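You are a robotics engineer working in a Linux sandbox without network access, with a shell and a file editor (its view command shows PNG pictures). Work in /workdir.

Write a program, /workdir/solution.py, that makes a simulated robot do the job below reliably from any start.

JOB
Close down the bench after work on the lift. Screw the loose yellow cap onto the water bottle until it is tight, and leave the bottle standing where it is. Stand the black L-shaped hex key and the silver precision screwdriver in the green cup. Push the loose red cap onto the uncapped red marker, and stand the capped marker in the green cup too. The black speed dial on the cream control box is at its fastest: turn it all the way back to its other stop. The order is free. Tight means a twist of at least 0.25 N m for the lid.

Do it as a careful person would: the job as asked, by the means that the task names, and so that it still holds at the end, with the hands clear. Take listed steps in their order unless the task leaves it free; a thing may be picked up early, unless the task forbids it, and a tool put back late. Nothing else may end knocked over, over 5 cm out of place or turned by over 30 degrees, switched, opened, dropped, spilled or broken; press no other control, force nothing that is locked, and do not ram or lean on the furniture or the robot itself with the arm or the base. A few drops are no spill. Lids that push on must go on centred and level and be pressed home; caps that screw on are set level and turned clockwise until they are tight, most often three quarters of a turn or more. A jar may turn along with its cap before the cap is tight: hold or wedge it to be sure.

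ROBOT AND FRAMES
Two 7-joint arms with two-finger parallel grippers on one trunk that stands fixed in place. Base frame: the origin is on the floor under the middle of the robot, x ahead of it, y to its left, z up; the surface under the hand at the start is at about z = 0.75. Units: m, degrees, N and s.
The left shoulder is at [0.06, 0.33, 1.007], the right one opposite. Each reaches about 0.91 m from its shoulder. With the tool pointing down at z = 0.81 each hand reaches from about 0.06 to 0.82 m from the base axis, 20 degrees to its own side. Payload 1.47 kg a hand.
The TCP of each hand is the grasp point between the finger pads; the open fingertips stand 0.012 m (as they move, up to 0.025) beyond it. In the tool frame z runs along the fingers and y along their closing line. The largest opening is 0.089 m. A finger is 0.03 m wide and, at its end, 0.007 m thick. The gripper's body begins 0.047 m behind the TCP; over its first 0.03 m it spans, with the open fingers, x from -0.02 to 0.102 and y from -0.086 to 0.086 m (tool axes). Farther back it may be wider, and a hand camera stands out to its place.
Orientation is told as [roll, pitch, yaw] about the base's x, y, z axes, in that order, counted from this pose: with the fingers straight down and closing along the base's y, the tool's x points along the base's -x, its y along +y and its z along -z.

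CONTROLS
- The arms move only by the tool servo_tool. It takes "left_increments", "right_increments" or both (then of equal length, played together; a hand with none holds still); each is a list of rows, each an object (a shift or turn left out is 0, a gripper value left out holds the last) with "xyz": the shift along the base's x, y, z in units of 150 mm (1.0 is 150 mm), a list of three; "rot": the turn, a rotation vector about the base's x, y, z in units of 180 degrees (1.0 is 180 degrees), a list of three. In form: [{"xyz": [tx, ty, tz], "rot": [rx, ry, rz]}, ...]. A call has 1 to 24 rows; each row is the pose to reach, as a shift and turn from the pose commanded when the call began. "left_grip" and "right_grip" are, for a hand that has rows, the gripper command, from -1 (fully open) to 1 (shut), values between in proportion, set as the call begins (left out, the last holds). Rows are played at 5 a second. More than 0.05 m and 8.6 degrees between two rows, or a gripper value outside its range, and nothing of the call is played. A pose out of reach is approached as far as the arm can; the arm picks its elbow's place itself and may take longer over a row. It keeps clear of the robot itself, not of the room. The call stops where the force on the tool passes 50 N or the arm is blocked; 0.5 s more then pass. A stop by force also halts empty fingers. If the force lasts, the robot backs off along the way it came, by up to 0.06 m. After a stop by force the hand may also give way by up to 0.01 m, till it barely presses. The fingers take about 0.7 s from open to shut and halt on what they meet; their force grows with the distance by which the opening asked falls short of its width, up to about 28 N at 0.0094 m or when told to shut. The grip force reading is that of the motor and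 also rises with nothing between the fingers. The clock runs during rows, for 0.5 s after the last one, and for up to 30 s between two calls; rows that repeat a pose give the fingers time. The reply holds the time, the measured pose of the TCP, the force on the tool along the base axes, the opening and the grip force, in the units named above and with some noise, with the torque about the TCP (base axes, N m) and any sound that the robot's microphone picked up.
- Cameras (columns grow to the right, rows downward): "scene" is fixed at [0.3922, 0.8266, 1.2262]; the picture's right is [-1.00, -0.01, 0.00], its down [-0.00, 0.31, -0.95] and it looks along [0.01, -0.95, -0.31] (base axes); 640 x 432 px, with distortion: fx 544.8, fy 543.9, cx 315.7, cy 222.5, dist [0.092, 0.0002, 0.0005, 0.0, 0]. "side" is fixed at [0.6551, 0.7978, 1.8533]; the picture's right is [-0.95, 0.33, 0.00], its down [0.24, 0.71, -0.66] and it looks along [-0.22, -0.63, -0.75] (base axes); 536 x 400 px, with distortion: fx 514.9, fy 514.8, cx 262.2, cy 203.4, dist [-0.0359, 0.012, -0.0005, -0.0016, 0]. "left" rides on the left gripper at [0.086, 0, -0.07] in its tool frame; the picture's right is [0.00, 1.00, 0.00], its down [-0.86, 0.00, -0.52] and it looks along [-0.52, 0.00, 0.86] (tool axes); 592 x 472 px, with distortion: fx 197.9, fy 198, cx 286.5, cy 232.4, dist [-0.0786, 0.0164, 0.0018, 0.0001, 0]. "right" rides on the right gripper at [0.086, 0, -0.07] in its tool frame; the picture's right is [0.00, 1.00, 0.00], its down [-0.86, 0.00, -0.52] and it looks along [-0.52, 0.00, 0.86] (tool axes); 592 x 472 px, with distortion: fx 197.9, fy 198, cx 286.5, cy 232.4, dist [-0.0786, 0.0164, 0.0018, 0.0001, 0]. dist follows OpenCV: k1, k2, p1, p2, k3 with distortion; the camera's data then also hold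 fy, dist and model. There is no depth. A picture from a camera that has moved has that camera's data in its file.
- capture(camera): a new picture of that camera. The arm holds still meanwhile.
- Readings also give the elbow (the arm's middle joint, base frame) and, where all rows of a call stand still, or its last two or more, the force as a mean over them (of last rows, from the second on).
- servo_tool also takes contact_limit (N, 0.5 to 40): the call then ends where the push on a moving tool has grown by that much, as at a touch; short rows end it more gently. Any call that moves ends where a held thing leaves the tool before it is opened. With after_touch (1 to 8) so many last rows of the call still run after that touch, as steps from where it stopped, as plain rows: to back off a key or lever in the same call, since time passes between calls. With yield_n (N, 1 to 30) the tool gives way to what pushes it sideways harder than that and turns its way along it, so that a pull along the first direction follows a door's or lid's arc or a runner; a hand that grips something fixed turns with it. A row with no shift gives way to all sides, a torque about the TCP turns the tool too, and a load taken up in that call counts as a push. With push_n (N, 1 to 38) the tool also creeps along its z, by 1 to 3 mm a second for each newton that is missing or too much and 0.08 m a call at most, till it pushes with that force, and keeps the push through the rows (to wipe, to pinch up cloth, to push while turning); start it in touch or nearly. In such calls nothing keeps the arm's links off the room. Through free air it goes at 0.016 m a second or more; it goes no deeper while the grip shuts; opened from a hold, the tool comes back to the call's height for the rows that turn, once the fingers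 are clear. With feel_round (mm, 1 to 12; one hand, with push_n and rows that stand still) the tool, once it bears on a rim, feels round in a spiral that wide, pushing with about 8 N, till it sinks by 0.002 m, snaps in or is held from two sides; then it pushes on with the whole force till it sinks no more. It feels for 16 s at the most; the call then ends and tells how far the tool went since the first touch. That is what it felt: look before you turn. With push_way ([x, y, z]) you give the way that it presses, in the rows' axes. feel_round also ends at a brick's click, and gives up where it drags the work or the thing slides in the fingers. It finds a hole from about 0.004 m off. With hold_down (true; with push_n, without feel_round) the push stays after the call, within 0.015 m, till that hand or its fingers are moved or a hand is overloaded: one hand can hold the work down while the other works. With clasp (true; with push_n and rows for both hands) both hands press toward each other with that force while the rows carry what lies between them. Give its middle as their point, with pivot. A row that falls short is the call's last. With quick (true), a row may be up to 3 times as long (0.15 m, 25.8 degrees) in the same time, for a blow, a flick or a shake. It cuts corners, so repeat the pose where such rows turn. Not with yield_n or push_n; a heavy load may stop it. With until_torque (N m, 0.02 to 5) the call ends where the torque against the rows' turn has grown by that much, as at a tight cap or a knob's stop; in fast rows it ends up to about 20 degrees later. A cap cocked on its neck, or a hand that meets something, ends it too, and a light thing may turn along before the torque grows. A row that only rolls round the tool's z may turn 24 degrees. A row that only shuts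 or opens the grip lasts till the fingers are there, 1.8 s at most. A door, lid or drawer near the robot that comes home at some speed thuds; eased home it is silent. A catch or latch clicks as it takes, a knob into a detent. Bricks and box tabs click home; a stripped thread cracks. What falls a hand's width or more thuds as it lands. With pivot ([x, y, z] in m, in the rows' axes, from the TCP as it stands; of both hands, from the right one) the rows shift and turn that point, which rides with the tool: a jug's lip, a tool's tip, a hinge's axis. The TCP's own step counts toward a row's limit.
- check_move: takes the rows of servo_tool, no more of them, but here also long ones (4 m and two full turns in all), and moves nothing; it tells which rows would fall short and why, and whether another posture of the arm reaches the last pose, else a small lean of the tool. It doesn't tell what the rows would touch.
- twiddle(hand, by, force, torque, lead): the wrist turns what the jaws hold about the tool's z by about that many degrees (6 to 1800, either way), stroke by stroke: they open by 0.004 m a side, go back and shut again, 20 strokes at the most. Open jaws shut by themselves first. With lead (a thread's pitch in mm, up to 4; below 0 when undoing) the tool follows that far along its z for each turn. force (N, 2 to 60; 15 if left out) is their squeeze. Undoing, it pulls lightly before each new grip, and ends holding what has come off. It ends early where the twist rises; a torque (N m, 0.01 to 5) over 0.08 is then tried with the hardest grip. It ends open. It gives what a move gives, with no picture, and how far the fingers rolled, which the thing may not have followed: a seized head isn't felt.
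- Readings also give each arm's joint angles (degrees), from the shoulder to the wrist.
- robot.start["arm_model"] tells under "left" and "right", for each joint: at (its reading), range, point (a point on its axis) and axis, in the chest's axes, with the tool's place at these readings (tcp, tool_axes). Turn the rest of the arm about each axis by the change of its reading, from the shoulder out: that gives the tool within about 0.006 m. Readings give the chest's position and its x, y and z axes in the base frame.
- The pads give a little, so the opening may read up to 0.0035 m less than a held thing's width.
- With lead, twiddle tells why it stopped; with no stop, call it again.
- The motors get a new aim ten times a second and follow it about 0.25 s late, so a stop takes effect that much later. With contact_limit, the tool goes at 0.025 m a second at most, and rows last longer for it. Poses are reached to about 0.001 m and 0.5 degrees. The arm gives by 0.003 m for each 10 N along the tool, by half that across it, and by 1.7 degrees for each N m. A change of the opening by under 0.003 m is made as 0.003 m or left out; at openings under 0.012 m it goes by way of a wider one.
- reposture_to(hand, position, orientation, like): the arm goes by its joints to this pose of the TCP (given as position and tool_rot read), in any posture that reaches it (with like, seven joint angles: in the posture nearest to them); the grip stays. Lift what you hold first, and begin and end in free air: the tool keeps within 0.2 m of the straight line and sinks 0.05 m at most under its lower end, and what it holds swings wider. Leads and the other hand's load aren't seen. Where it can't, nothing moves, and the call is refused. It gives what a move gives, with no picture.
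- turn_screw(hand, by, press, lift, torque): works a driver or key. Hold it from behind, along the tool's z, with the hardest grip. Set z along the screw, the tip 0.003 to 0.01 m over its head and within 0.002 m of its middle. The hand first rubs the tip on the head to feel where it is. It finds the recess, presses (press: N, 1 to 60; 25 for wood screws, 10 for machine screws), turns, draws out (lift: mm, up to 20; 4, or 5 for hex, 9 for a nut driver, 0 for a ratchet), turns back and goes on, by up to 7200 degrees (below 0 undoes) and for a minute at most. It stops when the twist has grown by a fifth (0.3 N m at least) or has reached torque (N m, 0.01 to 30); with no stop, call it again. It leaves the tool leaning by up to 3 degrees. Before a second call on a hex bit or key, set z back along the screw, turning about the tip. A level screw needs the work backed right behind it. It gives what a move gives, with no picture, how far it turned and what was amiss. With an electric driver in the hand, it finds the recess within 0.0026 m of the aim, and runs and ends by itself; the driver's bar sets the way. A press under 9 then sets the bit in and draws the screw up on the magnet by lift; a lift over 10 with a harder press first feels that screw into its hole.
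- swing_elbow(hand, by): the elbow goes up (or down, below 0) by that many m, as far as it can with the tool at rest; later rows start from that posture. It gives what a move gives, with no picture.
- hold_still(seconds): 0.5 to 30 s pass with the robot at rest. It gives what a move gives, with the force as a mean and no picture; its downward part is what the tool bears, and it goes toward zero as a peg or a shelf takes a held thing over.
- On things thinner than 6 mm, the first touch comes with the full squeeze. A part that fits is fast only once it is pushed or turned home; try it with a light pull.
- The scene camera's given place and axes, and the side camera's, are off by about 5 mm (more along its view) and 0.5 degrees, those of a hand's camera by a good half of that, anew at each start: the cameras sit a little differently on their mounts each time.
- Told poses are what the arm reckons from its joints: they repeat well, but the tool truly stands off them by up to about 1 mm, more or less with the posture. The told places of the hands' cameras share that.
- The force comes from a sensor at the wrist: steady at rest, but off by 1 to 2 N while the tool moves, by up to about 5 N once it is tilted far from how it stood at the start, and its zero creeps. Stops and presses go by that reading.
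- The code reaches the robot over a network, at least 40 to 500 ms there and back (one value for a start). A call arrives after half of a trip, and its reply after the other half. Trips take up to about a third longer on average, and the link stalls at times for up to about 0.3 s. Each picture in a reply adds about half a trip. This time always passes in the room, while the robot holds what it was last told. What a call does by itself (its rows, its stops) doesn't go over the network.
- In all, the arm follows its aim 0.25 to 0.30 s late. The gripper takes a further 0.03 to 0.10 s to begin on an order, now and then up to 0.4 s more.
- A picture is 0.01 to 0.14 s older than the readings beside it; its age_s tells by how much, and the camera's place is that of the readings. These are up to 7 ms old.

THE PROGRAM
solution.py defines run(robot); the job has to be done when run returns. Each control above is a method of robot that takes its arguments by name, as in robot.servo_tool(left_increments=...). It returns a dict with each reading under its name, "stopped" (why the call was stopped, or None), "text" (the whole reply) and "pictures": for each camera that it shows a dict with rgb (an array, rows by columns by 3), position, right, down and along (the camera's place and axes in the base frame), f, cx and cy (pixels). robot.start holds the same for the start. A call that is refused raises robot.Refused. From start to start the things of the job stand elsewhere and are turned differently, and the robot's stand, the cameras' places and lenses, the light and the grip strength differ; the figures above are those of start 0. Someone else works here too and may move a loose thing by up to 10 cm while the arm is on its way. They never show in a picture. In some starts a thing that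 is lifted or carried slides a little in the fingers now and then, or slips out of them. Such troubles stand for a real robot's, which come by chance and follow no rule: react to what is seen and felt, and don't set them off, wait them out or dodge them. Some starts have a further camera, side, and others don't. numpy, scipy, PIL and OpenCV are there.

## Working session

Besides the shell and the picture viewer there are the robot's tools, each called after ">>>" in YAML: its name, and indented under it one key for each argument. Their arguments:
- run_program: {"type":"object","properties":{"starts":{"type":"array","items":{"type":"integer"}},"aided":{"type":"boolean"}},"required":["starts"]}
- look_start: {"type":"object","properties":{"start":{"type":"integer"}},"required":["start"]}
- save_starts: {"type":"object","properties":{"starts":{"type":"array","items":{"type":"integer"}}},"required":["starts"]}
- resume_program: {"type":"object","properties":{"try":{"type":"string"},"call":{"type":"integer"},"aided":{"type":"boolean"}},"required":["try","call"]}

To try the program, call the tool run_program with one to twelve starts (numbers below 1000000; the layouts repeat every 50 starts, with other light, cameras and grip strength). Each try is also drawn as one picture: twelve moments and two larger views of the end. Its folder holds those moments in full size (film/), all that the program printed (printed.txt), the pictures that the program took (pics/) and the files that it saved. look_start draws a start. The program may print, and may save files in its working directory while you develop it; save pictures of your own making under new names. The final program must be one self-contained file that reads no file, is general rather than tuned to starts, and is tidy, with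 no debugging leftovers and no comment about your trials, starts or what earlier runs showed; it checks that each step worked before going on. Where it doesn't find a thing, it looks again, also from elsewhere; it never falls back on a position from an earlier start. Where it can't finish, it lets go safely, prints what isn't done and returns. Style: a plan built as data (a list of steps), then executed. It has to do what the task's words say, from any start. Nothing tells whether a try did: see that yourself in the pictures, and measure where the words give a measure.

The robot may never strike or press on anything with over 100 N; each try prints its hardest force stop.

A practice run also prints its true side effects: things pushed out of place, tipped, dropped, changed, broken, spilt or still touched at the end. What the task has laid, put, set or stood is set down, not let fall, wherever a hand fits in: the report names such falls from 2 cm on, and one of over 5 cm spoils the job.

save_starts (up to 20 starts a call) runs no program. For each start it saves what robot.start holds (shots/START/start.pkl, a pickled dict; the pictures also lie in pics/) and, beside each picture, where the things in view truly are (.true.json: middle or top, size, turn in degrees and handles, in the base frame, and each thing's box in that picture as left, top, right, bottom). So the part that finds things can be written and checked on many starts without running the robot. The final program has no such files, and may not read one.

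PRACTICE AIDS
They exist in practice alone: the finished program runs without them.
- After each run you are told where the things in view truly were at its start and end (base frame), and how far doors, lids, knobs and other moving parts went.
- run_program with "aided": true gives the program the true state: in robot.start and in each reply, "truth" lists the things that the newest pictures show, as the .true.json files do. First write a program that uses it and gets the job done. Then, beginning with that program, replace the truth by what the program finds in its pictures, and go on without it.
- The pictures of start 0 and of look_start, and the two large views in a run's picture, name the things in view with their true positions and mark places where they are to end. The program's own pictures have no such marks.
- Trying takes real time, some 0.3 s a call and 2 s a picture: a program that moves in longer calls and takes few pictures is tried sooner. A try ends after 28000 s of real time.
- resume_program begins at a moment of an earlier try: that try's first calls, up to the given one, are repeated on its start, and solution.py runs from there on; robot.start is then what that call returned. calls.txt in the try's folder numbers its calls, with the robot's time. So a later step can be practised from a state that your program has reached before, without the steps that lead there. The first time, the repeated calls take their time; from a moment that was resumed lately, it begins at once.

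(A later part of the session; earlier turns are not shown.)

>>> run_program:
  starts: [111,112,113,114,115,116,117,118,119,120]
  aided: true

```text
start 111: the program ran to its end; ended at 1414 s after 672 calls; force stops 0; side effects: none; picture: runs/037_start111/film.png
truly, at the start (base frame, m): water bottle middle [0.422, 0.104, 0.856], turned -179.0 degrees; hex key middle [0.385, 0.318, 0.752], turned -4.0 degrees; plastic cup middle [0.534, 0.126, 0.8], turned -66.0 degrees; permanent marker middle [0.449, 0.0, 0.759], turned -90.0 degrees; precision screwdriver middle [0.331, -0.288, 0.759], turned 93.0 degrees; speed dial middle [0.742, -0.003, 0.804], turned to 70.0 degrees (shut 0.0, open 70.0); marker cap middle [0.37, 0.161, 0.773], turned -90.0 degrees
truly, at the end (base frame, m): water bottle middle [0.422, 0.105, 0.856], turned -179.0 degrees; hex key middle [0.385, 0.318, 0.752], turned -4.0 degrees; plastic cup middle [0.534, 0.126, 0.8], turned -66.0 degrees; permanent marker middle [0.539, 0.113, 0.813], turned -124.0 degrees; precision screwdriver middle [0.534, 0.137, 0.837], turned 60.0 degrees; speed dial middle [0.742, -0.003, 0.804], turned to -0.0 degrees (shut 0.0, open 70.0); network plug tab middle [0.434, -0.659, 0.77], turned to -0.0 degrees (shut 0.0, open 14.0); network plug middle [0.434, -0.658, 0.762], turned -174.0 degrees; ctrl key middle [0.43, -0.701, 0.774], slid to -0.0 (shut 0.0, open 0.002); shift key middle [0.449, -0.708, 0.774], slid to -0.0 (shut 0.0, open 0.002); fn key middle [0.432, -0.722, 0.774], slid to -0.0 (shut 0.0, open 0.002); caps key middle [0.467, -0.701, 0.774], slid to -0.0 (shut 0.0, open 0.002); tab key middle [0.485, -0.697, 0.774], slid to -0.0 (shut 0.0, open 0.002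); backtick key middle [0.503, -0.69, 0.774], slid to -0.0 (shut 0.0, open 0.002); esc key middle [0.519, -0.688, 0.774], slid to -0.0 (shut 0.0, open 0.002); lid middle [0.422, 0.105, 0.96], turned 137.0 degrees
truly, parts that move: speed dial turns from 0 (shut) to 70 (open) degrees: 70 at the start, -0 to 70 on the way, -0 at the end; power switch turns from 0 (shut) to 20 (open) degrees: 20 at the start, 20 to 20 on the way, 20 at the end; down button slides from 0 (shut) to 3 (open) mm: -0 at the start, -0 to -0 on the way, -0 at the end; probe button slides from 0 (shut) to 3 (open) mm: -0 at the start, -0 to -0 on the way, -0 at the end; up button slides from 0 (shut) to 3 (open) mm: -0 at the start, -0 to -0 on the way, -0 at the end; cycle button slides from 0 (shut) to 3 (open) mm: -0 at the start, -0 to -0 on the way, -0 at the end; emergency stop slides from 0 (shut) to 7 (open) mm: 0 at the start, 0 to 0 on the way, 0 at the end; parts scale tare button slides from 0 (shut) to 2 (open) mm: -0 at the start, -0 to -0 on the way, -0 at the end
stand the hex key in the cup: the key is not to be seen
stand the hex key in the cup: the key is not to be seen
stand the hex key in the cup: the key is not to be seen
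stand the hex key in the cup: the key is not to be seen
stand the hex key in the cup: the key is not to be seen
done: screw the lid onto the bottle
done: turn the speed dial to slow
done: stand the hex key in the cup
done: stand the screwdriver in the cup
done: push the cap onto the marker
done: stand the marker in the cup

start 112: the program ran to its end; ended at 1651 s after 894 calls; force stops 0; side effects: precision driver on the floor; picture: runs/037_start112/film.png
truly, at the start (base frame, m): water bottle middle [0.458, -0.058, 0.856], turned 1.0 degrees; hex key middle [0.556, 0.257, 0.752], turned -95.0 degrees; plastic cup middle [0.489, 0.143, 0.8], turned -73.0 degrees; permanent marker middle [0.449, 0.05, 0.759], turned -90.0 degrees; precision screwdriver middle [0.36, -0.194, 0.759], turned -132.0 degrees; speed dial middle [0.742, 0.047, 0.804], turned to 70.0 degrees (shut 0.0, open 70.0); marker cap middle [0.37, 0.211, 0.773], turned -90.0 degrees
truly, at the end (base frame, m): water bottle middle [0.459, -0.059, 0.856], turned 1.0 degrees; hex key middle [0.48, 0.131, 0.801], turned 71.0 degrees; plastic cup middle [0.489, 0.143, 0.8], turned -73.0 degrees; permanent marker middle [0.503, 0.149, 0.813], turned 123.0 degrees; precision screwdriver middle [0.398, -0.058, 0.009], turned 62.0 degrees; speed dial middle [0.742, 0.047, 0.804], turned to -0.0 degrees (shut 0.0, open 70.0); network plug tab middle [0.434, -0.609, 0.77], turned to -0.0 degrees (shut 0.0, open 14.0); network plug middle [0.434, -0.608, 0.762], turned -174.0 degrees; ctrl key middle [0.43, -0.651, 0.774], slid to -0.0 (shut 0.0, open 0.002); fn key middle [0.432, -0.672, 0.774], slid to -0.0 (shut 0.0, open 0.002); shift key middle [0.449, -0.658,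 0.774], slid to -0.0 (shut 0.0, open 0.002); caps key middle [0.467, -0.651, 0.774], slid to -0.0 (shut 0.0, open 0.002); super key middle [0.434, -0.69, 0.774], slid to -0.0 (shut 0.0, open 0.002); tab key middle [0.485, -0.647, 0.774], slid to -0.0 (shut 0.0, open 0.002); z key middle [0.452, -0.688, 0.774], slid to -0.0 (shut 0.0, open 0.002); a key middle [0.47, -0.677, 0.774], slid to -0.0 (shut 0.0, open 0.002)
truly, parts that move: speed dial turns from 0 (shut) to 70 (open) degrees: 70 at the start, -0 to 70 on the way, -0 at the end; power switch turns from 0 (shut) to 20 (open) degrees: 20 at the start, 20 to 20 on the way, 20 at the end; down button slides from 0 (shut) to 3 (open) mm: -0 at the start, -0 to -0 on the way, -0 at the end; backtick key slides from 0 (shut) to 2 (open) mm: -0 at the start, -0 to -0 on the way, -0 at the end; ctrl key slides from 0 (shut) to 2 (open) mm: -0 at the start, -0 to -0 on the way, -0 at the end; probe button slides from 0 (shut) to 3 (open) mm: -0 at the start, -0 to -0 on the way, -0 at the end; up button slides from 0 (shut) to 3 (open) mm: -0 at the start, -0 to -0 on the way, -0 at the end; cycle button slides from 0 (shut) to 3 (open) mm: -0 at the start, -0 to -0 on the way, -0 at the end
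screw the lid onto the bottle: the lid slipped from the fingers
stand the screwdriver in the cup: the screwdriver slipped from the fingers
stand the screwdriver in the cup: the screwdriver is not to be seen
stand the screwdriver in the cup: the screwdriver is not to be seen
stand the screwdriver in the cup: the screwdriver is not to be seen
stand the screwdriver in the cup: the screwdriver is not to be seen
stand the screwdriver in the cup: the screwdriver is not to be seen
stand the screwdriver in the cup: the screwdriver is not to be seen
stand the screwdriver in the cup: the screwdriver is not to be seen
done: screw the lid onto the bottle
done: turn the speed dial to slow
done: stand the hex key in the cup
done: stand the screwdriver in the cup
done: push the cap onto the marker
done: stand the marker in the cup

start 113: the program ran to its end; ended at 684 s after 323 calls; force stops 0; side effects: none; picture: runs/037_start113/film.png
truly, at the start (base frame, m): water bottle middle [0.42, -0.11, 0.856], turned -106.0 degrees; hex key middle [0.41, 0.345, 0.752], turned 163.0 degrees; plastic cup middle [0.538, 0.139, 0.8], turned 69.0 degrees; permanent marker middle [0.449, 0.0, 0.759], turned -90.0 degrees; precision screwdriver middle [0.538, -0.22, 0.759], turned 151.0 degrees; speed dial middle [0.742, -0.003, 0.804], turned to 70.0 degrees (shut 0.0, open 70.0); marker cap middle [0.37, 0.161, 0.773], turned -90.0 degrees
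truly, at the end (base frame, m): water bottle middle [0.419, -0.11, 0.856], turned -106.0 degrees; hex key middle [0.549, 0.154, 0.802], turned -133.0 degrees; plastic cup middle [0.541, 0.155, 0.8], turned 47.0 degrees; permanent marker middle [0.528, 0.168, 0.814], turned -140.0 degrees; precision screwdriver middle [0.561, 0.164, 0.836], turned 67.0 degrees; speed dial middle [0.743, -0.004, 0.804], turned to -0.0 degrees (shut 0.0, open 70.0); network plug tab middle [0.434, -0.659, 0.77], turned to -0.0 degrees (shut 0.0, open 14.0); network plug middle [0.434, -0.658, 0.762], turned -174.0 degrees; ctrl key middle [0.43, -0.701, 0.774], slid to -0.0 (shut 0.0, open 0.002); shift key middle [0.449, -0.708, 0.774], slid to -0.0 (shut 0.0, open 0.002); fn key middle [0.432, -0.722, 0.774], slid to -0.0 (shut 0.0, open 0.002); caps key middle [0.467, -0.701, 0.774], slid to -0.0 (shut 0.0, open 0.002); tab key middle [0.485, -0.697, 0.774], slid to -0.0 (shut 0.0, open 0.002); backtick key middle [0.503, -0.69, 0.774], slid to -0.0 (shut 0.0, open 0.002); esc key middle [0.519, -0.688, 0.774], slid to -0.0 (shut 0.0, open 0.002); one key middle [0.505, -0.709, 0.774], slid to -0.0 (shut 0.0, open 0.002)
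truly, parts that move: speed dial turns from 0 (shut) to 70 (open) degrees: 70 at the start, -0 to 70 on the way, -0 at the end; power switch turns from 0 (shut) to 20 (open) degrees: 20 at the start, 20 to 20 on the way, 20 at the end; down button slides from 0 (shut) to 3 (open) mm: -0 at the start, -0 to -0 on the way, -0 at the end; probe button slides from 0 (shut) to 3 (open) mm: -0 at the start, -0 to -0 on the way, -0 at the end; up button slides from 0 (shut) to 3 (open) mm: -0 at the start, -0 to -0 on the way, -0 at the end; cycle button slides from 0 (shut) to 3 (open) mm: -0 at the start, -0 to -0 on the way, -0 at the end; emergency stop slides from 0 (shut) to 7 (open) mm: 0 at the start, 0 to 0 on the way, 0 at the end; tab key slides from 0 (shut) to 2 (open) mm: -0 at the start, -0 to -0 on the way, -0 at the end
done: screw the lid onto the bottle
done: turn the speed dial to slow
done: stand the hex key in the cup
done: stand the screwdriver in the cup
done: push the cap onto the marker
done: stand the marker in the cup

start 114: the program ran to its end; ended at 519 s after 249 calls; force stops 0; side effects: none; picture: runs/037_start114/film.png
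truly, at the start (base frame, m): water bottle middle [0.335, -0.145, 0.856], turned -22.0 degrees; hex key middle [0.308, 0.179, 0.752], turned -23.0 degrees; plastic cup middle [0.37, 0.025, 0.8], turned 150.0 degrees; permanent marker middle [0.399, 0.1, 0.759], turned -90.0 degrees; precision screwdriver middle [0.423, -0.231, 0.759], turned 175.0 degrees; speed dial middle [0.692, 0.097, 0.804], turned to 70.0 degrees (shut 0.0, open 70.0); marker cap middle [0.32, 0.261, 0.773], turned -90.0 degrees; short test block middle [0.6, 0.3, 0.787], turned -93.0 degrees
truly, at the end (base frame, m): water bottle middle [0.334, -0.145, 0.856], turned -22.0 degrees; hex key middle [0.374, 0.028, 0.802], turned -149.0 degrees; plastic cup middle [0.369, 0.023, 0.8], turned 150.0 degrees; permanent marker middle [0.38, 0.013, 0.813], turned 132.0 degrees; precision screwdriver middle [0.358, 0.044, 0.837], turned 90.0 degrees; speed dial middle [0.692, 0.097, 0.804], turned to 0.0 degrees (shut 0.0, open 70.0); network plug tab middle [0.384, -0.559, 0.77], turned to -0.0 degrees (shut 0.0, open 14.0); ctrl key middle [0.38, -0.601, 0.774], slid to -0.0 (shut 0.0, open 0.002); network plug middle [0.384, -0.558, 0.762], turned -174.0 degrees; fn key middle [0.382, -0.622, 0.774], slid to -0.0 (shut 0.0, open 0.002); shift key middle [0.399, -0.608, 0.774], slid to -0.0 (shut 0.0, open 0.002); caps key middle [0.417, -0.601, 0.774], slid to -0.0 (shut 0.0, open 0.002); super key middle [0.384, -0.64, 0.774], slid to -0.0 (shut 0.0, open 0.002); tab key middle [0.435, -0.597, 0.774], slid to -0.0 (shut 0.0, open 0.002); z key middle [0.402, -0.638, 0.774], slid to -0.0 (shut 0.0, open 0.002); a key middle [0.42, -0.627, 0.774], slid to -0.0 (shut 0.0, open 0.002)
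truly, parts that move: speed dial turns from 0 (shut) to 70 (open) degrees: 70 at the start, -0 to 70 on the way, 0 at the end; power switch turns from 0 (shut) to 20 (open) degrees: 20 at the start, 20 to 20 on the way, 20 at the end; down button slides from 0 (shut) to 3 (open) mm: -0 at the start, -0 to -0 on the way, -0 at the end; probe button slides from 0 (shut) to 3 (open) mm: -0 at the start, -0 to -0 on the way, -0 at the end; up button slides from 0 (shut) to 3 (open) mm: -0 at the start, -0 to -0 on the way, -0 at the end; cycle button slides from 0 (shut) to 3 (open) mm: -0 at the start, -0 to -0 on the way, -0 at the end; esc key slides from 0 (shut) to 2 (open) mm: -0 at the start, -0 to -0 on the way, -0 at the end; backtick key slides from 0 (shut) to 2 (open) mm: -0 at the start, -0 to -0 on the way, -0 at the end
done: screw the lid onto the bottle
done: turn the speed dial to slow
done: stand the hex key in the cup
done: stand the screwdriver in the cup
done: push the cap onto the marker
done: stand the marker in the cup

start 115: the program ran to its end; ended at 490 s after 241 calls; force stops 0; side effects: none; picture: runs/037_start115/film.png
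truly, at the start (base frame, m): water bottle middle [0.381, -0.116, 0.856], turned 9.0 degrees; hex key middle [0.492, 0.118, 0.752], turned -1.0 degrees; plastic cup middle [0.519, 0.232, 0.8], turned -91.0 degrees; permanent marker middle [0.399, 0.0, 0.759], turned -90.0 degrees; precision screwdriver middle [0.363, -0.291, 0.759], turned 101.0 degrees; speed dial middle [0.692, -0.003, 0.804], turned to 70.0 degrees (shut 0.0, open 70.0); marker cap middle [0.32, 0.161, 0.773], turned -90.0 degrees; short test block middle [0.6, 0.2, 0.787], turned -93.0 degrees
truly, at the end (base frame, m): water bottle middle [0.38, -0.115, 0.856], turned 9.0 degrees; hex key middle [0.518, 0.216, 0.802], turned 117.0 degrees; plastic cup middle [0.519, 0.232, 0.8], turned -91.0 degrees; permanent marker middle [0.532, 0.232, 0.813], turned -149.0 degrees; precision screwdriver middle [0.511, 0.246, 0.837], turned 71.0 degrees; speed dial middle [0.692, -0.003, 0.804], turned to -0.0 degrees (shut 0.0, open 70.0); network plug tab middle [0.384, -0.659, 0.77], turned to -0.0 degrees (shut 0.0, open 14.0); network plug middle [0.384, -0.658, 0.762], turned -174.0 degrees; ctrl key middle [0.38, -0.701, 0.774], slid to -0.0 (shut 0.0, open 0.002); shift key middle [0.399, -0.708, 0.774], slid to -0.0 (shut 0.0, open 0.002); caps key middle [0.417, -0.701, 0.774], slid to -0.0 (shut 0.0, open 0.002); fn key middle [0.382, -0.722, 0.774], slid to -0.0 (shut 0.0, open 0.002); tab key middle [0.435, -0.697, 0.774], slid to -0.0 (shut 0.0, open 0.002); backtick key middle [0.453, -0.69, 0.774], slid to -0.0 (shut 0.0, open 0.002); super key middle [0.384, -0.74, 0.774], slid to -0.0 (shut 0.0, open 0.002); esc key middle [0.469, -0.688, 0.774], slid to -0.0 (shut 0.0, open 0.002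)
truly, parts that move: speed dial turns from 0 (shut) to 70 (open) degrees: 70 at the start, -0 to 70 on the way, -0 at the end; power switch turns from 0 (shut) to 20 (open) degrees: 20 at the start, 20 to 20 on the way, 20 at the end; down button slides from 0 (shut) to 3 (open) mm: -0 at the start, -0 to -0 on the way, -0 at the end; probe button slides from 0 (shut) to 3 (open) mm: -0 at the start, -0 to -0 on the way, -0 at the end; up button slides from 0 (shut) to 3 (open) mm: -0 at the start, -0 to -0 on the way, -0 at the end; cycle button slides from 0 (shut) to 3 (open) mm: -0 at the start, -0 to -0 on the way, -0 at the end; emergency stop slides from 0 (shut) to 7 (open) mm: 0 at the start, 0 to 0 on the way, 0 at the end; tab key slides from 0 (shut) to 2 (open) mm: -0 at the start, -0 to -0 on the way, -0 at the end
done: screw the lid onto the bottle
done: turn the speed dial to slow
done: stand the hex key in the cup
done: stand the screwdriver in the cup
done: push the cap onto the marker
done: stand the marker in the cup

start 116: the program ran to its end; ended at 496 s after 246 calls; force stops 0; side effects: none; picture: runs/037_start116/film.png
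truly, at the start (base frame, m): water bottle middle [0.541, -0.088, 0.856], turned -102.0 degrees; hex key middle [0.393, 0.306, 0.752], turned 118.0 degrees; plastic cup middle [0.554, 0.29, 0.8], turned 141.0 degrees; permanent marker middle [0.499, 0.05, 0.759], turned -90.0 degrees; precision screwdriver middle [0.39, -0.124, 0.759], turned -122.0 degrees; speed dial middle [0.792, 0.047, 0.804], turned to 70.0 degrees (shut 0.0, open 70.0); marker cap middle [0.42, 0.211, 0.773], turned -90.0 degrees
truly, at the end (base frame, m): water bottle middle [0.542, -0.089, 0.856], turned -102.0 degrees; hex key middle [0.546, 0.304, 0.801], turned -50.0 degrees; plastic cup middle [0.554, 0.29, 0.8], turned 141.0 degrees; permanent marker middle [0.566, 0.296, 0.813], turned 79.0 degrees; precision screwdriver middle [0.545, 0.277, 0.837], turned -133.0 degrees; speed dial middle [0.791, 0.048, 0.804], turned to -0.0 degrees (shut 0.0, open 70.0); network plug tab middle [0.484, -0.609, 0.77], turned to -0.0 degrees (shut 0.0, open 14.0); network plug middle [0.484, -0.608, 0.762], turned -174.0 degrees; ctrl key middle [0.48, -0.651, 0.774], slid to -0.0 (shut 0.0, open 0.002); fn key middle [0.482, -0.672, 0.774], slid to -0.0 (shut 0.0, open 0.002); shift key middle [0.499, -0.658, 0.774], slid to -0.0 (shut 0.0, open 0.002); super key middle [0.484, -0.69, 0.774], slid to -0.0 (shut 0.0, open 0.002); caps key middle [0.517, -0.651, 0.774], slid to -0.0 (shut 0.0, open 0.002); z key middle [0.502, -0.688, 0.774], slid to -0.0 (shut 0.0, open 0.002); alt key middle [0.486, -0.709, 0.774], slid to -0.0 (shut 0.0, open 0.002); marker cap middle [0.565, 0.297, 0.866], turned -58.0 degrees
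truly, parts that move: speed dial turns from 0 (shut) to 70 (open) degrees: 70 at the start, -0 to 70 on the way, -0 at the end; down button slides from 0 (shut) to 3 (open) mm: -0 at the start, -0 to -0 on the way, -0 at the end; power switch turns from 0 (shut) to 20 (open) degrees: 20 at the start, 20 to 20 on the way, 20 at the end; probe button slides from 0 (shut) to 3 (open) mm: -0 at the start, -0 to -0 on the way, -0 at the end; up button slides from 0 (shut) to 3 (open) mm: -0 at the start, -0 to -0 on the way, -0 at the end; cycle button slides from 0 (shut) to 3 (open) mm: -0 at the start, -0 to -0 on the way, -0 at the end; emergency stop slides from 0 (shut) to 7 (open) mm: 0 at the start, 0 to 0 on the way, 0 at the end; caps key slides from 0 (shut) to 2 (open) mm: -0 at the start, -0 to -0 on the way, -0 at the end
done: screw the lid onto the bottle
done: turn the speed dial to slow
done: stand the hex key in the cup
done: stand the screwdriver in the cup
done: push the cap onto the marker
done: stand the marker in the cup

start 117: the program ran to its end; ended at 569 s after 294 calls; force stops 0; side effects: none; picture: runs/037_start117/film.png
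truly, at the start (base frame, m): water bottle middle [0.555, -0.052, 0.856], turned 162.0 degrees; hex key middle [0.497, 0.181, 0.752], turned 168.0 degrees; plastic cup middle [0.6, 0.13, 0.8], turned -175.0 degrees; permanent marker middle [0.499, 0.05, 0.759], turned -90.0 degrees; precision screwdriver middle [0.418, -0.167, 0.759], turned 108.0 degrees; speed dial middle [0.792, 0.047, 0.804], turned to 70.0 degrees (shut 0.0, open 70.0); marker cap middle [0.42, 0.211, 0.773], turned -90.0 degrees
truly, at the end (base frame, m): water bottle middle [0.555, -0.051, 0.856], turned 161.0 degrees; hex key middle [0.591, 0.134, 0.799], turned -94.0 degrees; plastic cup middle [0.601, 0.131, 0.8], turned -174.0 degrees; permanent marker middle [0.614, 0.117, 0.813], turned 120.0 degrees; precision screwdriver middle [0.6, 0.151, 0.835], turned 60.0 degrees; speed dial middle [0.792, 0.047, 0.804], turned to 0.0 degrees (shut 0.0, open 70.0); network plug tab middle [0.484, -0.609, 0.77], turned to -0.0 degrees (shut 0.0, open 14.0); network plug middle [0.484, -0.608, 0.762], turned -174.0 degrees; ctrl key middle [0.48, -0.651, 0.774], slid to -0.0 (shut 0.0, open 0.002); fn key middle [0.482, -0.672, 0.774], slid to -0.0 (shut 0.0, open 0.002); shift key middle [0.499, -0.658, 0.774], slid to -0.0 (shut 0.0, open 0.002); super key middle [0.484, -0.69, 0.774], slid to -0.0 (shut 0.0, open 0.002); caps key middle [0.517, -0.651, 0.774], slid to -0.0 (shut 0.0, open 0.002); z key middle [0.502, -0.688, 0.774], slid to -0.0 (shut 0.0, open 0.002); alt key middle [0.486, -0.709, 0.774], slid to -0.0 (shut 0.0, open 0.002); tab key middle [0.535, -0.647, 0.774], slid to -0.0 (shut 0.0, open 0.002)
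truly, parts that move: speed dial turns from 0 (shut) to 70 (open) degrees: 70 at the start, -0 to 70 on the way, 0 at the end; down button slides from 0 (shut) to 3 (open) mm: -0 at the start, -0 to -0 on the way, -0 at the end; power switch turns from 0 (shut) to 20 (open) degrees: 20 at the start, 20 to 20 on the way, 20 at the end; probe button slides from 0 (shut) to 3 (open) mm: -0 at the start, -0 to -0 on the way, -0 at the end; up button slides from 0 (shut) to 3 (open) mm: -0 at the start, -0 to -0 on the way, -0 at the end; cycle button slides from 0 (shut) to 3 (open) mm: -0 at the start, -0 to -0 on the way, -0 at the end; emergency stop slides from 0 (shut) to 7 (open) mm: 0 at the start, 0 to 0 on the way, 0 at the end; backtick key slides from 0 (shut) to 2 (open) mm: -0 at the start, -0 to -0 on the way, -0 at the end
screw the lid onto the bottle: the lid slipped from the fingers
done: screw the lid onto the bottle
done: turn the speed dial to slow
done: stand the hex key in the cup
done: stand the screwdriver in the cup
done: push the cap onto the marker
done: stand the marker in the cup

start 118: the program ran to its end; ended at 484 s after 236 calls; force stops 0; side effects: none; picture: runs/037_start118/film.png
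truly, at the start (base frame, m): water bottle middle [0.559, -0.268, 0.856], turned -135.0 degrees; hex key middle [0.395, 0.245, 0.752], turned 83.0 degrees; plastic cup middle [0.489, 0.126, 0.8], turned 25.0 degrees; permanent marker middle [0.449, 0.0, 0.759], turned -90.0 degrees; precision screwdriver middle [0.355, -0.389, 0.759], turned -136.0 degrees; speed dial middle [0.742, -0.003, 0.804], turned to 70.0 degrees (shut 0.0, open 70.0); marker cap middle [0.37, 0.161, 0.773], turned -90.0 degrees
truly, at the end (base frame, m): water bottle middle [0.559, -0.268, 0.856], turned -136.0 degrees; hex key middle [0.489, 0.117, 0.798], turned 105.0 degrees; plastic cup middle [0.489, 0.126, 0.8], turned 25.0 degrees; permanent marker middle [0.489, 0.111, 0.813], turned -26.0 degrees; precision screwdriver middle [0.477, 0.146, 0.841], turned 106.0 degrees; speed dial middle [0.743, -0.003, 0.804], turned to -0.0 degrees (shut 0.0, open 70.0); network plug tab middle [0.434, -0.659, 0.77], turned to -0.0 degrees (shut 0.0, open 14.0); network plug middle [0.434, -0.658, 0.762], turned -174.0 degrees; ctrl key middle [0.43, -0.701, 0.774], slid to -0.0 (shut 0.0, open 0.002); lid middle [0.559, -0.268, 0.96], turned -54.0 degrees; shift key middle [0.449, -0.708, 0.774], slid to -0.0 (shut 0.0, open 0.002); fn key middle [0.432, -0.722, 0.774], slid to -0.0 (shut 0.0, open 0.002); caps key middle [0.467, -0.701, 0.774], slid to -0.0 (shut 0.0, open 0.002); tab key middle [0.485, -0.697, 0.774], slid to -0.0 (shut 0.0, open 0.002); super key middle [0.434, -0.74, 0.774], slid to -0.0 (shut 0.0, open 0.002); backtick key middle [0.503, -0.69, 0.774], slid to -0.0 (shut 0.0, open 0.002)
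truly, parts that move: speed dial turns from 0 (shut) to 70 (open) degrees: 70 at the start, -0 to 70 on the way, -0 at the end; power switch turns from 0 (shut) to 20 (open) degrees: 20 at the start, 20 to 20 on the way, 20 at the end; down button slides from 0 (shut) to 3 (open) mm: -0 at the start, -0 to -0 on the way, -0 at the end; probe button slides from 0 (shut) to 3 (open) mm: -0 at the start, -0 to -0 on the way, -0 at the end; up button slides from 0 (shut) to 3 (open) mm: -0 at the start, -0 to -0 on the way, -0 at the end; cycle button slides from 0 (shut) to 3 (open) mm: -0 at the start, -0 to -0 on the way, -0 at the end; emergency stop slides from 0 (shut) to 7 (open) mm: 0 at the start, 0 to 0 on the way, 0 at the end; space key slides from 0 (shut) to 2 (open) mm: -0 at the start, -0 to -0 on the way, -0 at the end
done: screw the lid onto the bottle
done: turn the speed dial to slow
done: stand the hex key in the cup
done: stand the screwdriver in the cup
done: push the cap onto the marker
done: stand the marker in the cup

start 119: the program ran to its end; ended at 478 s after 228 calls; force stops 0; side effects: none; picture: runs/037_start119/film.png
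truly, at the start (base frame, m): water bottle middle [0.526, -0.097, 0.856], turned 107.0 degrees; hex key middle [0.465, 0.125, 0.752], turned 103.0 degrees; plastic cup middle [0.615, 0.194, 0.8], turned 79.0 degrees; permanent marker middle [0.499, 0.05, 0.759], turned -90.0 degrees; precision screwdriver middle [0.429, -0.281, 0.759], turned 135.0 degrees; speed dial middle [0.792, 0.047, 0.804], turned to 70.0 degrees (shut 0.0, open 70.0); marker cap middle [0.42, 0.211, 0.773], turned -90.0 degrees
truly, at the end (base frame, m): water bottle middle [0.526, -0.097, 0.856], turned 106.0 degrees; hex key middle [0.623, 0.2, 0.798], turned 142.0 degrees; plastic cup middle [0.615, 0.193, 0.8], turned 79.0 degrees; permanent marker middle [0.601, 0.186, 0.813], turned -44.0 degrees; precision screwdriver middle [0.628, 0.203, 0.837], turned 57.0 degrees; speed dial middle [0.792, 0.047, 0.804], turned to 0.0 degrees (shut 0.0, open 70.0); network plug tab middle [0.484, -0.609, 0.77], turned to -0.0 degrees (shut 0.0, open 14.0); network plug middle [0.484, -0.608, 0.762], turned -174.0 degrees; ctrl key middle [0.48, -0.651, 0.774], slid to -0.0 (shut 0.0, open 0.002); fn key middle [0.482, -0.672, 0.774], slid to -0.0 (shut 0.0, open 0.002); shift key middle [0.499, -0.658, 0.774], slid to -0.0 (shut 0.0, open 0.002); super key middle [0.484, -0.69, 0.774], slid to -0.0 (shut 0.0, open 0.002); caps key middle [0.517, -0.651, 0.774], slid to -0.0 (shut 0.0, open 0.002); z key middle [0.502, -0.688, 0.774], slid to -0.0 (shut 0.0, open 0.002); alt key middle [0.486, -0.709, 0.774], slid to -0.0 (shut 0.0, open 0.002); tab key middle [0.535, -0.647, 0.774], slid to -0.0 (shut 0.0, open 0.002)
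truly, parts that move: speed dial turns from 0 (shut) to 70 (open) degrees: 70 at the start, -0 to 70 on the way, 0 at the end; down button slides from 0 (shut) to 3 (open) mm: -0 at the start, -0 to -0 on the way, -0 at the end; power switch turns from 0 (shut) to 20 (open) degrees: 20 at the start, 20 to 20 on the way, 20 at the end; probe button slides from 0 (shut) to 3 (open) mm: -0 at the start, -0 to -0 on the way, -0 at the end; up button slides from 0 (shut) to 3 (open) mm: -0 at the start, -0 to -0 on the way, -0 at the end; cycle button slides from 0 (shut) to 3 (open) mm: -0 at the start, -0 to -0 on the way, -0 at the end; emergency stop slides from 0 (shut) to 7 (open) mm: 0 at the start, 0 to 0 on the way, 0 at the end; laptop lid turns from -1 (shut) to 135 (open) degrees: 109.4 at the start, 109.4 to 109.4 on the way, 109.4 at the end
done: screw the lid onto the bottle
done: turn the speed dial to slow
done: stand the hex key in the cup
done: stand the screwdriver in the cup
done: push the cap onto the marker
done: stand the marker in the cup

start 120: the program ran to its end; ended at 592 s after 305 calls; force stops 0; side effects: none; picture: runs/037_start120/film.png
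truly, at the start (base frame, m): water bottle middle [0.337, -0.097, 0.856], turned -74.0 degrees; hex key middle [0.55, 0.41, 0.752], turned -102.0 degrees; plastic cup middle [0.54, 0.16, 0.8], turned -168.0 degrees; permanent marker middle [0.449, 0.05, 0.759], turned -90.0 degrees; precision screwdriver middle [0.379, -0.308, 0.759], turned 11.0 degrees; speed dial middle [0.742, 0.047, 0.804], turned to 70.0 degrees (shut 0.0, open 70.0); marker cap middle [0.37, 0.211, 0.773], turned -90.0 degrees; short test block middle [0.65, 0.25, 0.787], turned -93.0 degrees; usb stick middle [0.614, -0.067, 0.754], turned -20.0 degrees
truly, at the end (base frame, m): water bottle middle [0.336, -0.097, 0.856], turned -75.0 degrees; hex key middle [0.551, 0.161, 0.8], turned 173.0 degrees; plastic cup middle [0.542, 0.157, 0.8], turned -161.0 degrees; permanent marker middle [0.53, 0.145, 0.813], turned -45.0 degrees; precision screwdriver middle [0.564, 0.156, 0.836], turned -41.0 degrees; speed dial middle [0.742, 0.047, 0.804], turned to -0.0 degrees (shut 0.0, open 70.0); network plug tab middle [0.434, -0.609, 0.77], turned to -0.0 degrees (shut 0.0, open 14.0); network plug middle [0.434, -0.608, 0.762], turned -174.0 degrees; ctrl key middle [0.43, -0.651, 0.774], slid to -0.0 (shut 0.0, open 0.002); fn key middle [0.432, -0.672, 0.774], slid to -0.0 (shut 0.0, open 0.002); shift key middle [0.449, -0.658, 0.774], slid to -0.0 (shut 0.0, open 0.002); caps key middle [0.467, -0.651, 0.774], slid to -0.0 (shut 0.0, open 0.002); super key middle [0.434, -0.69, 0.774], slid to -0.0 (shut 0.0, open 0.002); tab key middle [0.485, -0.647, 0.774], slid to -0.0 (shut 0.0, open 0.002); z key middle [0.452, -0.688, 0.774], slid to -0.0 (shut 0.0, open 0.002); a key middle [0.47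, -0.677, 0.774], slid to -0.0 (shut 0.0, open 0.002)
truly, parts that move: speed dial turns from 0 (shut) to 70 (open) degrees: 70 at the start, -0 to 70 on the way, -0 at the end; power switch turns from 0 (shut) to 20 (open) degrees: 20 at the start, 20 to 20 on the way, 20 at the end; down button slides from 0 (shut) to 3 (open) mm: -0 at the start, -0 to -0 on the way, -0 at the end; backtick key slides from 0 (shut) to 2 (open) mm: -0 at the start, -0 to -0 on the way, -0 at the end; ctrl key slides from 0 (shut) to 2 (open) mm: -0 at the start, -0 to -0 on the way, -0 at the end; probe button slides from 0 (shut) to 3 (open) mm: -0 at the start, -0 to -0 on the way, -0 at the end; up button slides from 0 (shut) to 3 (open) mm: -0 at the start, -0 to -0 on the way, -0 at the end; cycle button slides from 0 (shut) to 3 (open) mm: -0 at the start, -0 to -0 on the way, -0 at the end
screw the lid onto the bottle: the lid slipped from the fingers
push the cap onto the marker: the marker slipped from the fingers
done: screw the lid onto the bottle
done: turn the speed dial to slow
done: stand the hex key in the cup
done: stand the screwdriver in the cup
done: push the cap onto the marker
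done: stand the marker in the cup
```

```bash
cd /workdir; dev/N 037 | cut -c1-170 | head -70; W=170 dev/L 037_start111 "^ *0 " 24
```

```text
== 037_start111 249  True 264 twist 0.41   wall 1185 cpu 232
 38 90 found key None (true [0.385,0.318,0.752])
142 312 found key None (true [0.385,0.318,0.752])
183 399 found key None (true [0.385,0.318,0.752])
183 399 TROUBLE the key is not to be seen
219 474 found key None (true [0.385,0.318,0.752])
264 566 found key None (true [0.385,0.318,0.752])
264 566 TROUBLE the key is not to be seen
300 641 found key None (true [0.385,0.318,0.752])
342 728 found key None (true [0.385,0.318,0.752])
342 728 TROUBLE the key is not to be seen
378 803 found key None (true [0.385,0.318,0.752])
420 889 found key None (true [0.385,0.318,0.752])
  big 147 327 in cup key sure 0.06 at [552.0, 134.0, 801.0] err [166.9, -183.8, 48.8] tilt 1/0
  big 147 327 in cup key sure -0.15 at [539.0, 158.0, 803.0] err [154.2, -160.3, 51.2] tilt 11/0
  big 225 490 in cup key sure 0.04 at [548.0, 136.0, 801.0] err [163.2, -182.3, 49.2] tilt 7/0
  big 225 490 in cup key sure -0.04 at [545.0, 151.0, 803.0] err [160.0, -167.2, 51.1] tilt 13/0
  big 306 658 in cup key sure 0.01 at [546.0, 137.0, 801.0] err [160.9, -180.6, 49.4] tilt 7/0
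  big 306 658 in cup key sure -0.18 at [538.0, 154.0, 802.0] err [153.5, -163.9, 50.4] tilt 9/0
  big 384 819 in cup key sure 0.04 at [514.0, 140.0, 801.0] err [129.2, -177.6, 49.4] tilt 5/0
  big 384 819 in cup key sure -0.06 at [544.0, 150.0, 801.0] err [158.9, -167.6, 49.0] tilt 4/0
  big 547 1154 in cup screwdriver sure 0.50 at [535.0, 153.0, 838.0] err [1.1, 15.9, 1.3] tilt 13/90
  big 586 1227 found screwdriver at [535.0, 153.0, 838.0] err [1.1, 15.9, 1.3] tilt 13/90
  big 592 1243 in cup screwdriver sure 0.56 at [531.0, 152.0, 840.0] err [-3.1, 14.6, 2.6] tilt 5/90
  big 592 1243 in cup key sure 0.28 at [540.0, 113.0, 801.0] err [154.7, -205.0, 48.9] tilt 15/0
  big 592 1243 in cup key sure 0.34 at [526.0, 134.0, 799.0] err [141.2, -183.9, 46.8] tilt 27/0
  big 628 1315 found screwdriver at [531.0, 152.0, 840.0] err [-3.1, 14.6, 2.6] tilt 5/90
  big 664 1390 found screwdriver at [531.0, 152.0, 840.0] err [-3.1, 14.6, 2.6] tilt 5/90
  big 670 1406 in cup key sure 0.46 at [534.0, 117.0, 800.0] err [149.3, -201.0, 47.9] tilt 12/0
  big 670 1406 in cup key sure 0.47 at [534.0, 114.0, 801.0] err [148.7, -204.3, 49.0] tilt 6/0
== 037_start112 364  True 266 twist 0.46   wall 1338 cpu 232
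 39 92 . r 17 rows {} -> [591.7,-251.9,1029.4] op 0.0 F [-0.1,0.3,0.1]
 40 96 TROUBLE the lid slipped from the fingers
 43 97 lid on neck None (true [0.56,-0.415,0.756])
 52 114 find_mouth lid
 57 125 mouth True lid [0,-0,-1] {'name': 'lid','centre': [0.56,-0.415
 67 140 set_down right
 74 153 find_mouth lid
 81 167 mouth True lid [-0.76,0.65,0] {'name': 'lid','centre': [0.608,
 92 188 set_down right
 99 200 find_mouth lid
102 206 mouth True lid [0,0,1] {'name': 'lid','centre': [0.539,-0.215,
223 463 TROUBLE the screwdriver slipped from the fingers
  big 265 538 in cup screwdriver sure 0.28 at [488.0, 142.0, 840.0] err [90.1, 200.4, 830.6] tilt 3/84
  big 265 538 in cup screwdriver sure 0.08 at [488.0, 142.0, 832.0] err [89.9, 200.4, 823.5] tilt 3/84
  big 342 677 in cup screwdriver sure 0.29 at [484.0, 140.0, 840.0] err [86.4, 197.9, 830.6] tilt 4/84
  big 342 677 in cup screwdriver sure 0.17 at [481.0, 139.0, 832.0] err [83.5, 196.7, 823.5] tilt 3/84
  big 423 821 in cup screwdriver sure 0.30 at [488.0, 139.0, 840.0] err [90.1, 197.3, 830.6] tilt 4/84
  big 423 821 in cup screwdriver sure 0.11 at [486.0, 141.0, 833.0] err [88.3, 199.2, 823.5] tilt 1/84
  big 574 1086 in cup screwdriver sure 0.26 at [508.0, 158.0, 840.0] err [110.0, 215.7, 830.6] tilt 3/84
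  big 574 1086 in cup screwdriver sure 0.27 at [507.0, 154.0, 833.0] err [109.1, 212.1, 823.5] tilt 1/84
  big 654 1223 in cup screwdriver sure 0.22 at [485.0, 139.0, 840.0] err [87.2, 197.2, 830.6] tilt 3/84
  big 654 1223 in cup screwdriver sure 0.12 at [489.0, 142.0, 833.0] err [91.3, 200.1, 823.5] tilt 1/84
  big 731 1360 in cup screwdriver sure 0.19 at [507.0, 158.0, 840.0] err [108.5, 215.8, 830.6] tilt 3/84
  big 731 1360 in cup screwdriver sure 0.14 at [487.0, 141.0, 833.0] err [88.7, 198.8, 823.5] tilt 1/84
  big 812 1504 in cup screwdriver sure 0.24 at [483.0, 138.0, 840.0] err [84.9, 196.0, 830.6] tilt 3/84
  big 812 1504 in cup screwdriver sure 0.22 at [488.0, 139.0, 832.0] err [90.1, 197.0, 823.5] tilt 3/84
  big 892 1643 in cup screwdriver sure 0.42 at [485.0, 140.0, 840.0] err [86.9, 198.3, 830.6] tilt 3/84
  big 892 1643 in cup screwdriver sure 0.37 at [491.0, 139.0, 832.0] err [92.8, 197.5, 823.5] tilt 2/84
== 037_start113 138  True 265 twist 0.43   wall 672 cpu 73
  big 177 377 in cup screwdriver sure 0.65 at [536.0, 135.0, 840.0] err [-23.7, -10.2, 0.6] tilt 3/79
   {'push_cap': 1, 'feel_round': 1, 'close_in': 6, 'aim_over_cup': 6, 'grip_lid': 1}
== 037_start114 117  True 262 twist 0.41   wall 583 cpu 68
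== 037_start115 113  True 266 twist 0.43   wall 567 cpu 75
  big 163 340 load screwdriver match 0.55 at [526.0, 260.0, 959.0] err [0.5, 0.6, 5.3] tilt 7/84 grip [88.1, 0.1, 60
== 037_start116 124  True 265 twist 0.41   wall 587 cpu 67
   {'push_cap': 2, 'feel_round': 2, 'close_in': 5, 'aim_over_cup': 3, 'grip_lid': 1}
== 037_start117 155  True 264 twist 0.42   wall 624 cpu 82
 29 68 TROUBLE the lid slipped from the fingers
 42 89 find_mouth lid
  0  0 survey
 38  90 close_bottle
 38  90  take lid
 42  108  close_in right lid
 43  108  refit lid at [651,-200,756] err [0.8,-0,0.5] tilt 0/0
 46  113  refit lid at [651,-200,756] err [1.1,0.1,0.5] tilt 0/0
 49  119  . r 1 rows {right_grip: 1.0} -> [651.1,-200.7,780.4] op 31.7 F [-0.3,0.3,0.2] M [-0.03,-0.05,0.01] 
 50  121  hold_bottle left
 54  132  neck at [423,107,856] err [1.3,2.8,0.5] tilt 0/0
 56  138  neck at [423,107,856] err [1.2,2.9,0.5] tilt 0/0
 59  146  . l 1 rows {left_grip: 1.0} -> [427.1,113.4,874.2] op 60.8 F [-2,-0.9,1.5] M [-0.15,0.16,-0.04] 
 59  146  seat_lid right
 64  154  neck at [423,106,856] err [0.6,1.7,-0.5] tilt 0/0
 64  154  load lid match 0.92 at [424,107,987] err [0.6,0.7,-0.1] tilt 1/1 grip [-0.4,-0.2,29.1] [-0.02,0,-1]
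 67  158  load lid match 0.90 at [422,106,972] err [0.2,0.9,-0.1] tilt 3/1 grip [-0.9,0.5,29.4] [0.02,-0.04,-1]
 69  162  . r 13 rows {cl: 3.0} -> [423.6,105.8,993.1] op 31.7 F [-0.3,0.1,0.8] M [-0.03,-0.05,0.01] ST6 the force  []
 69  162  sits False [0.4,0.3,213.7] tilt 0.4
 70  167  . r 1 rows {push_n: 8,push_way: [-0,-0,-1],feel_round: 4.0} -> [422.7,103.5,986.4] op 31.7 F [-0.2,0.6,0.7] M [0,-0.04,0] ST1 it sank a  []
 72  167  load lid match 0.91 at [422,103,963] err [-0,0.4,0.4] tilt 2/1 grip [-1.2,0.4,29.5] [0.05,-0.04,-1]
 72  167  sits True [-0.7,-2.6,206.9] tilt 2.3
 76  171  lid on neck at [422,104,963] err [-0.2,1.2,0.1] tilt 0/1
 76  171  sits True [-0.8,-1.6,206.6] tilt 0.3
 76  171  grip_lid right
 81  184  . r 1 rows {right_grip: 1.0} -> [422.3,105,986.1] op 31.7 F [1.9,-1.4,0.2] M [-0.06,-0.07,0.01] 
```

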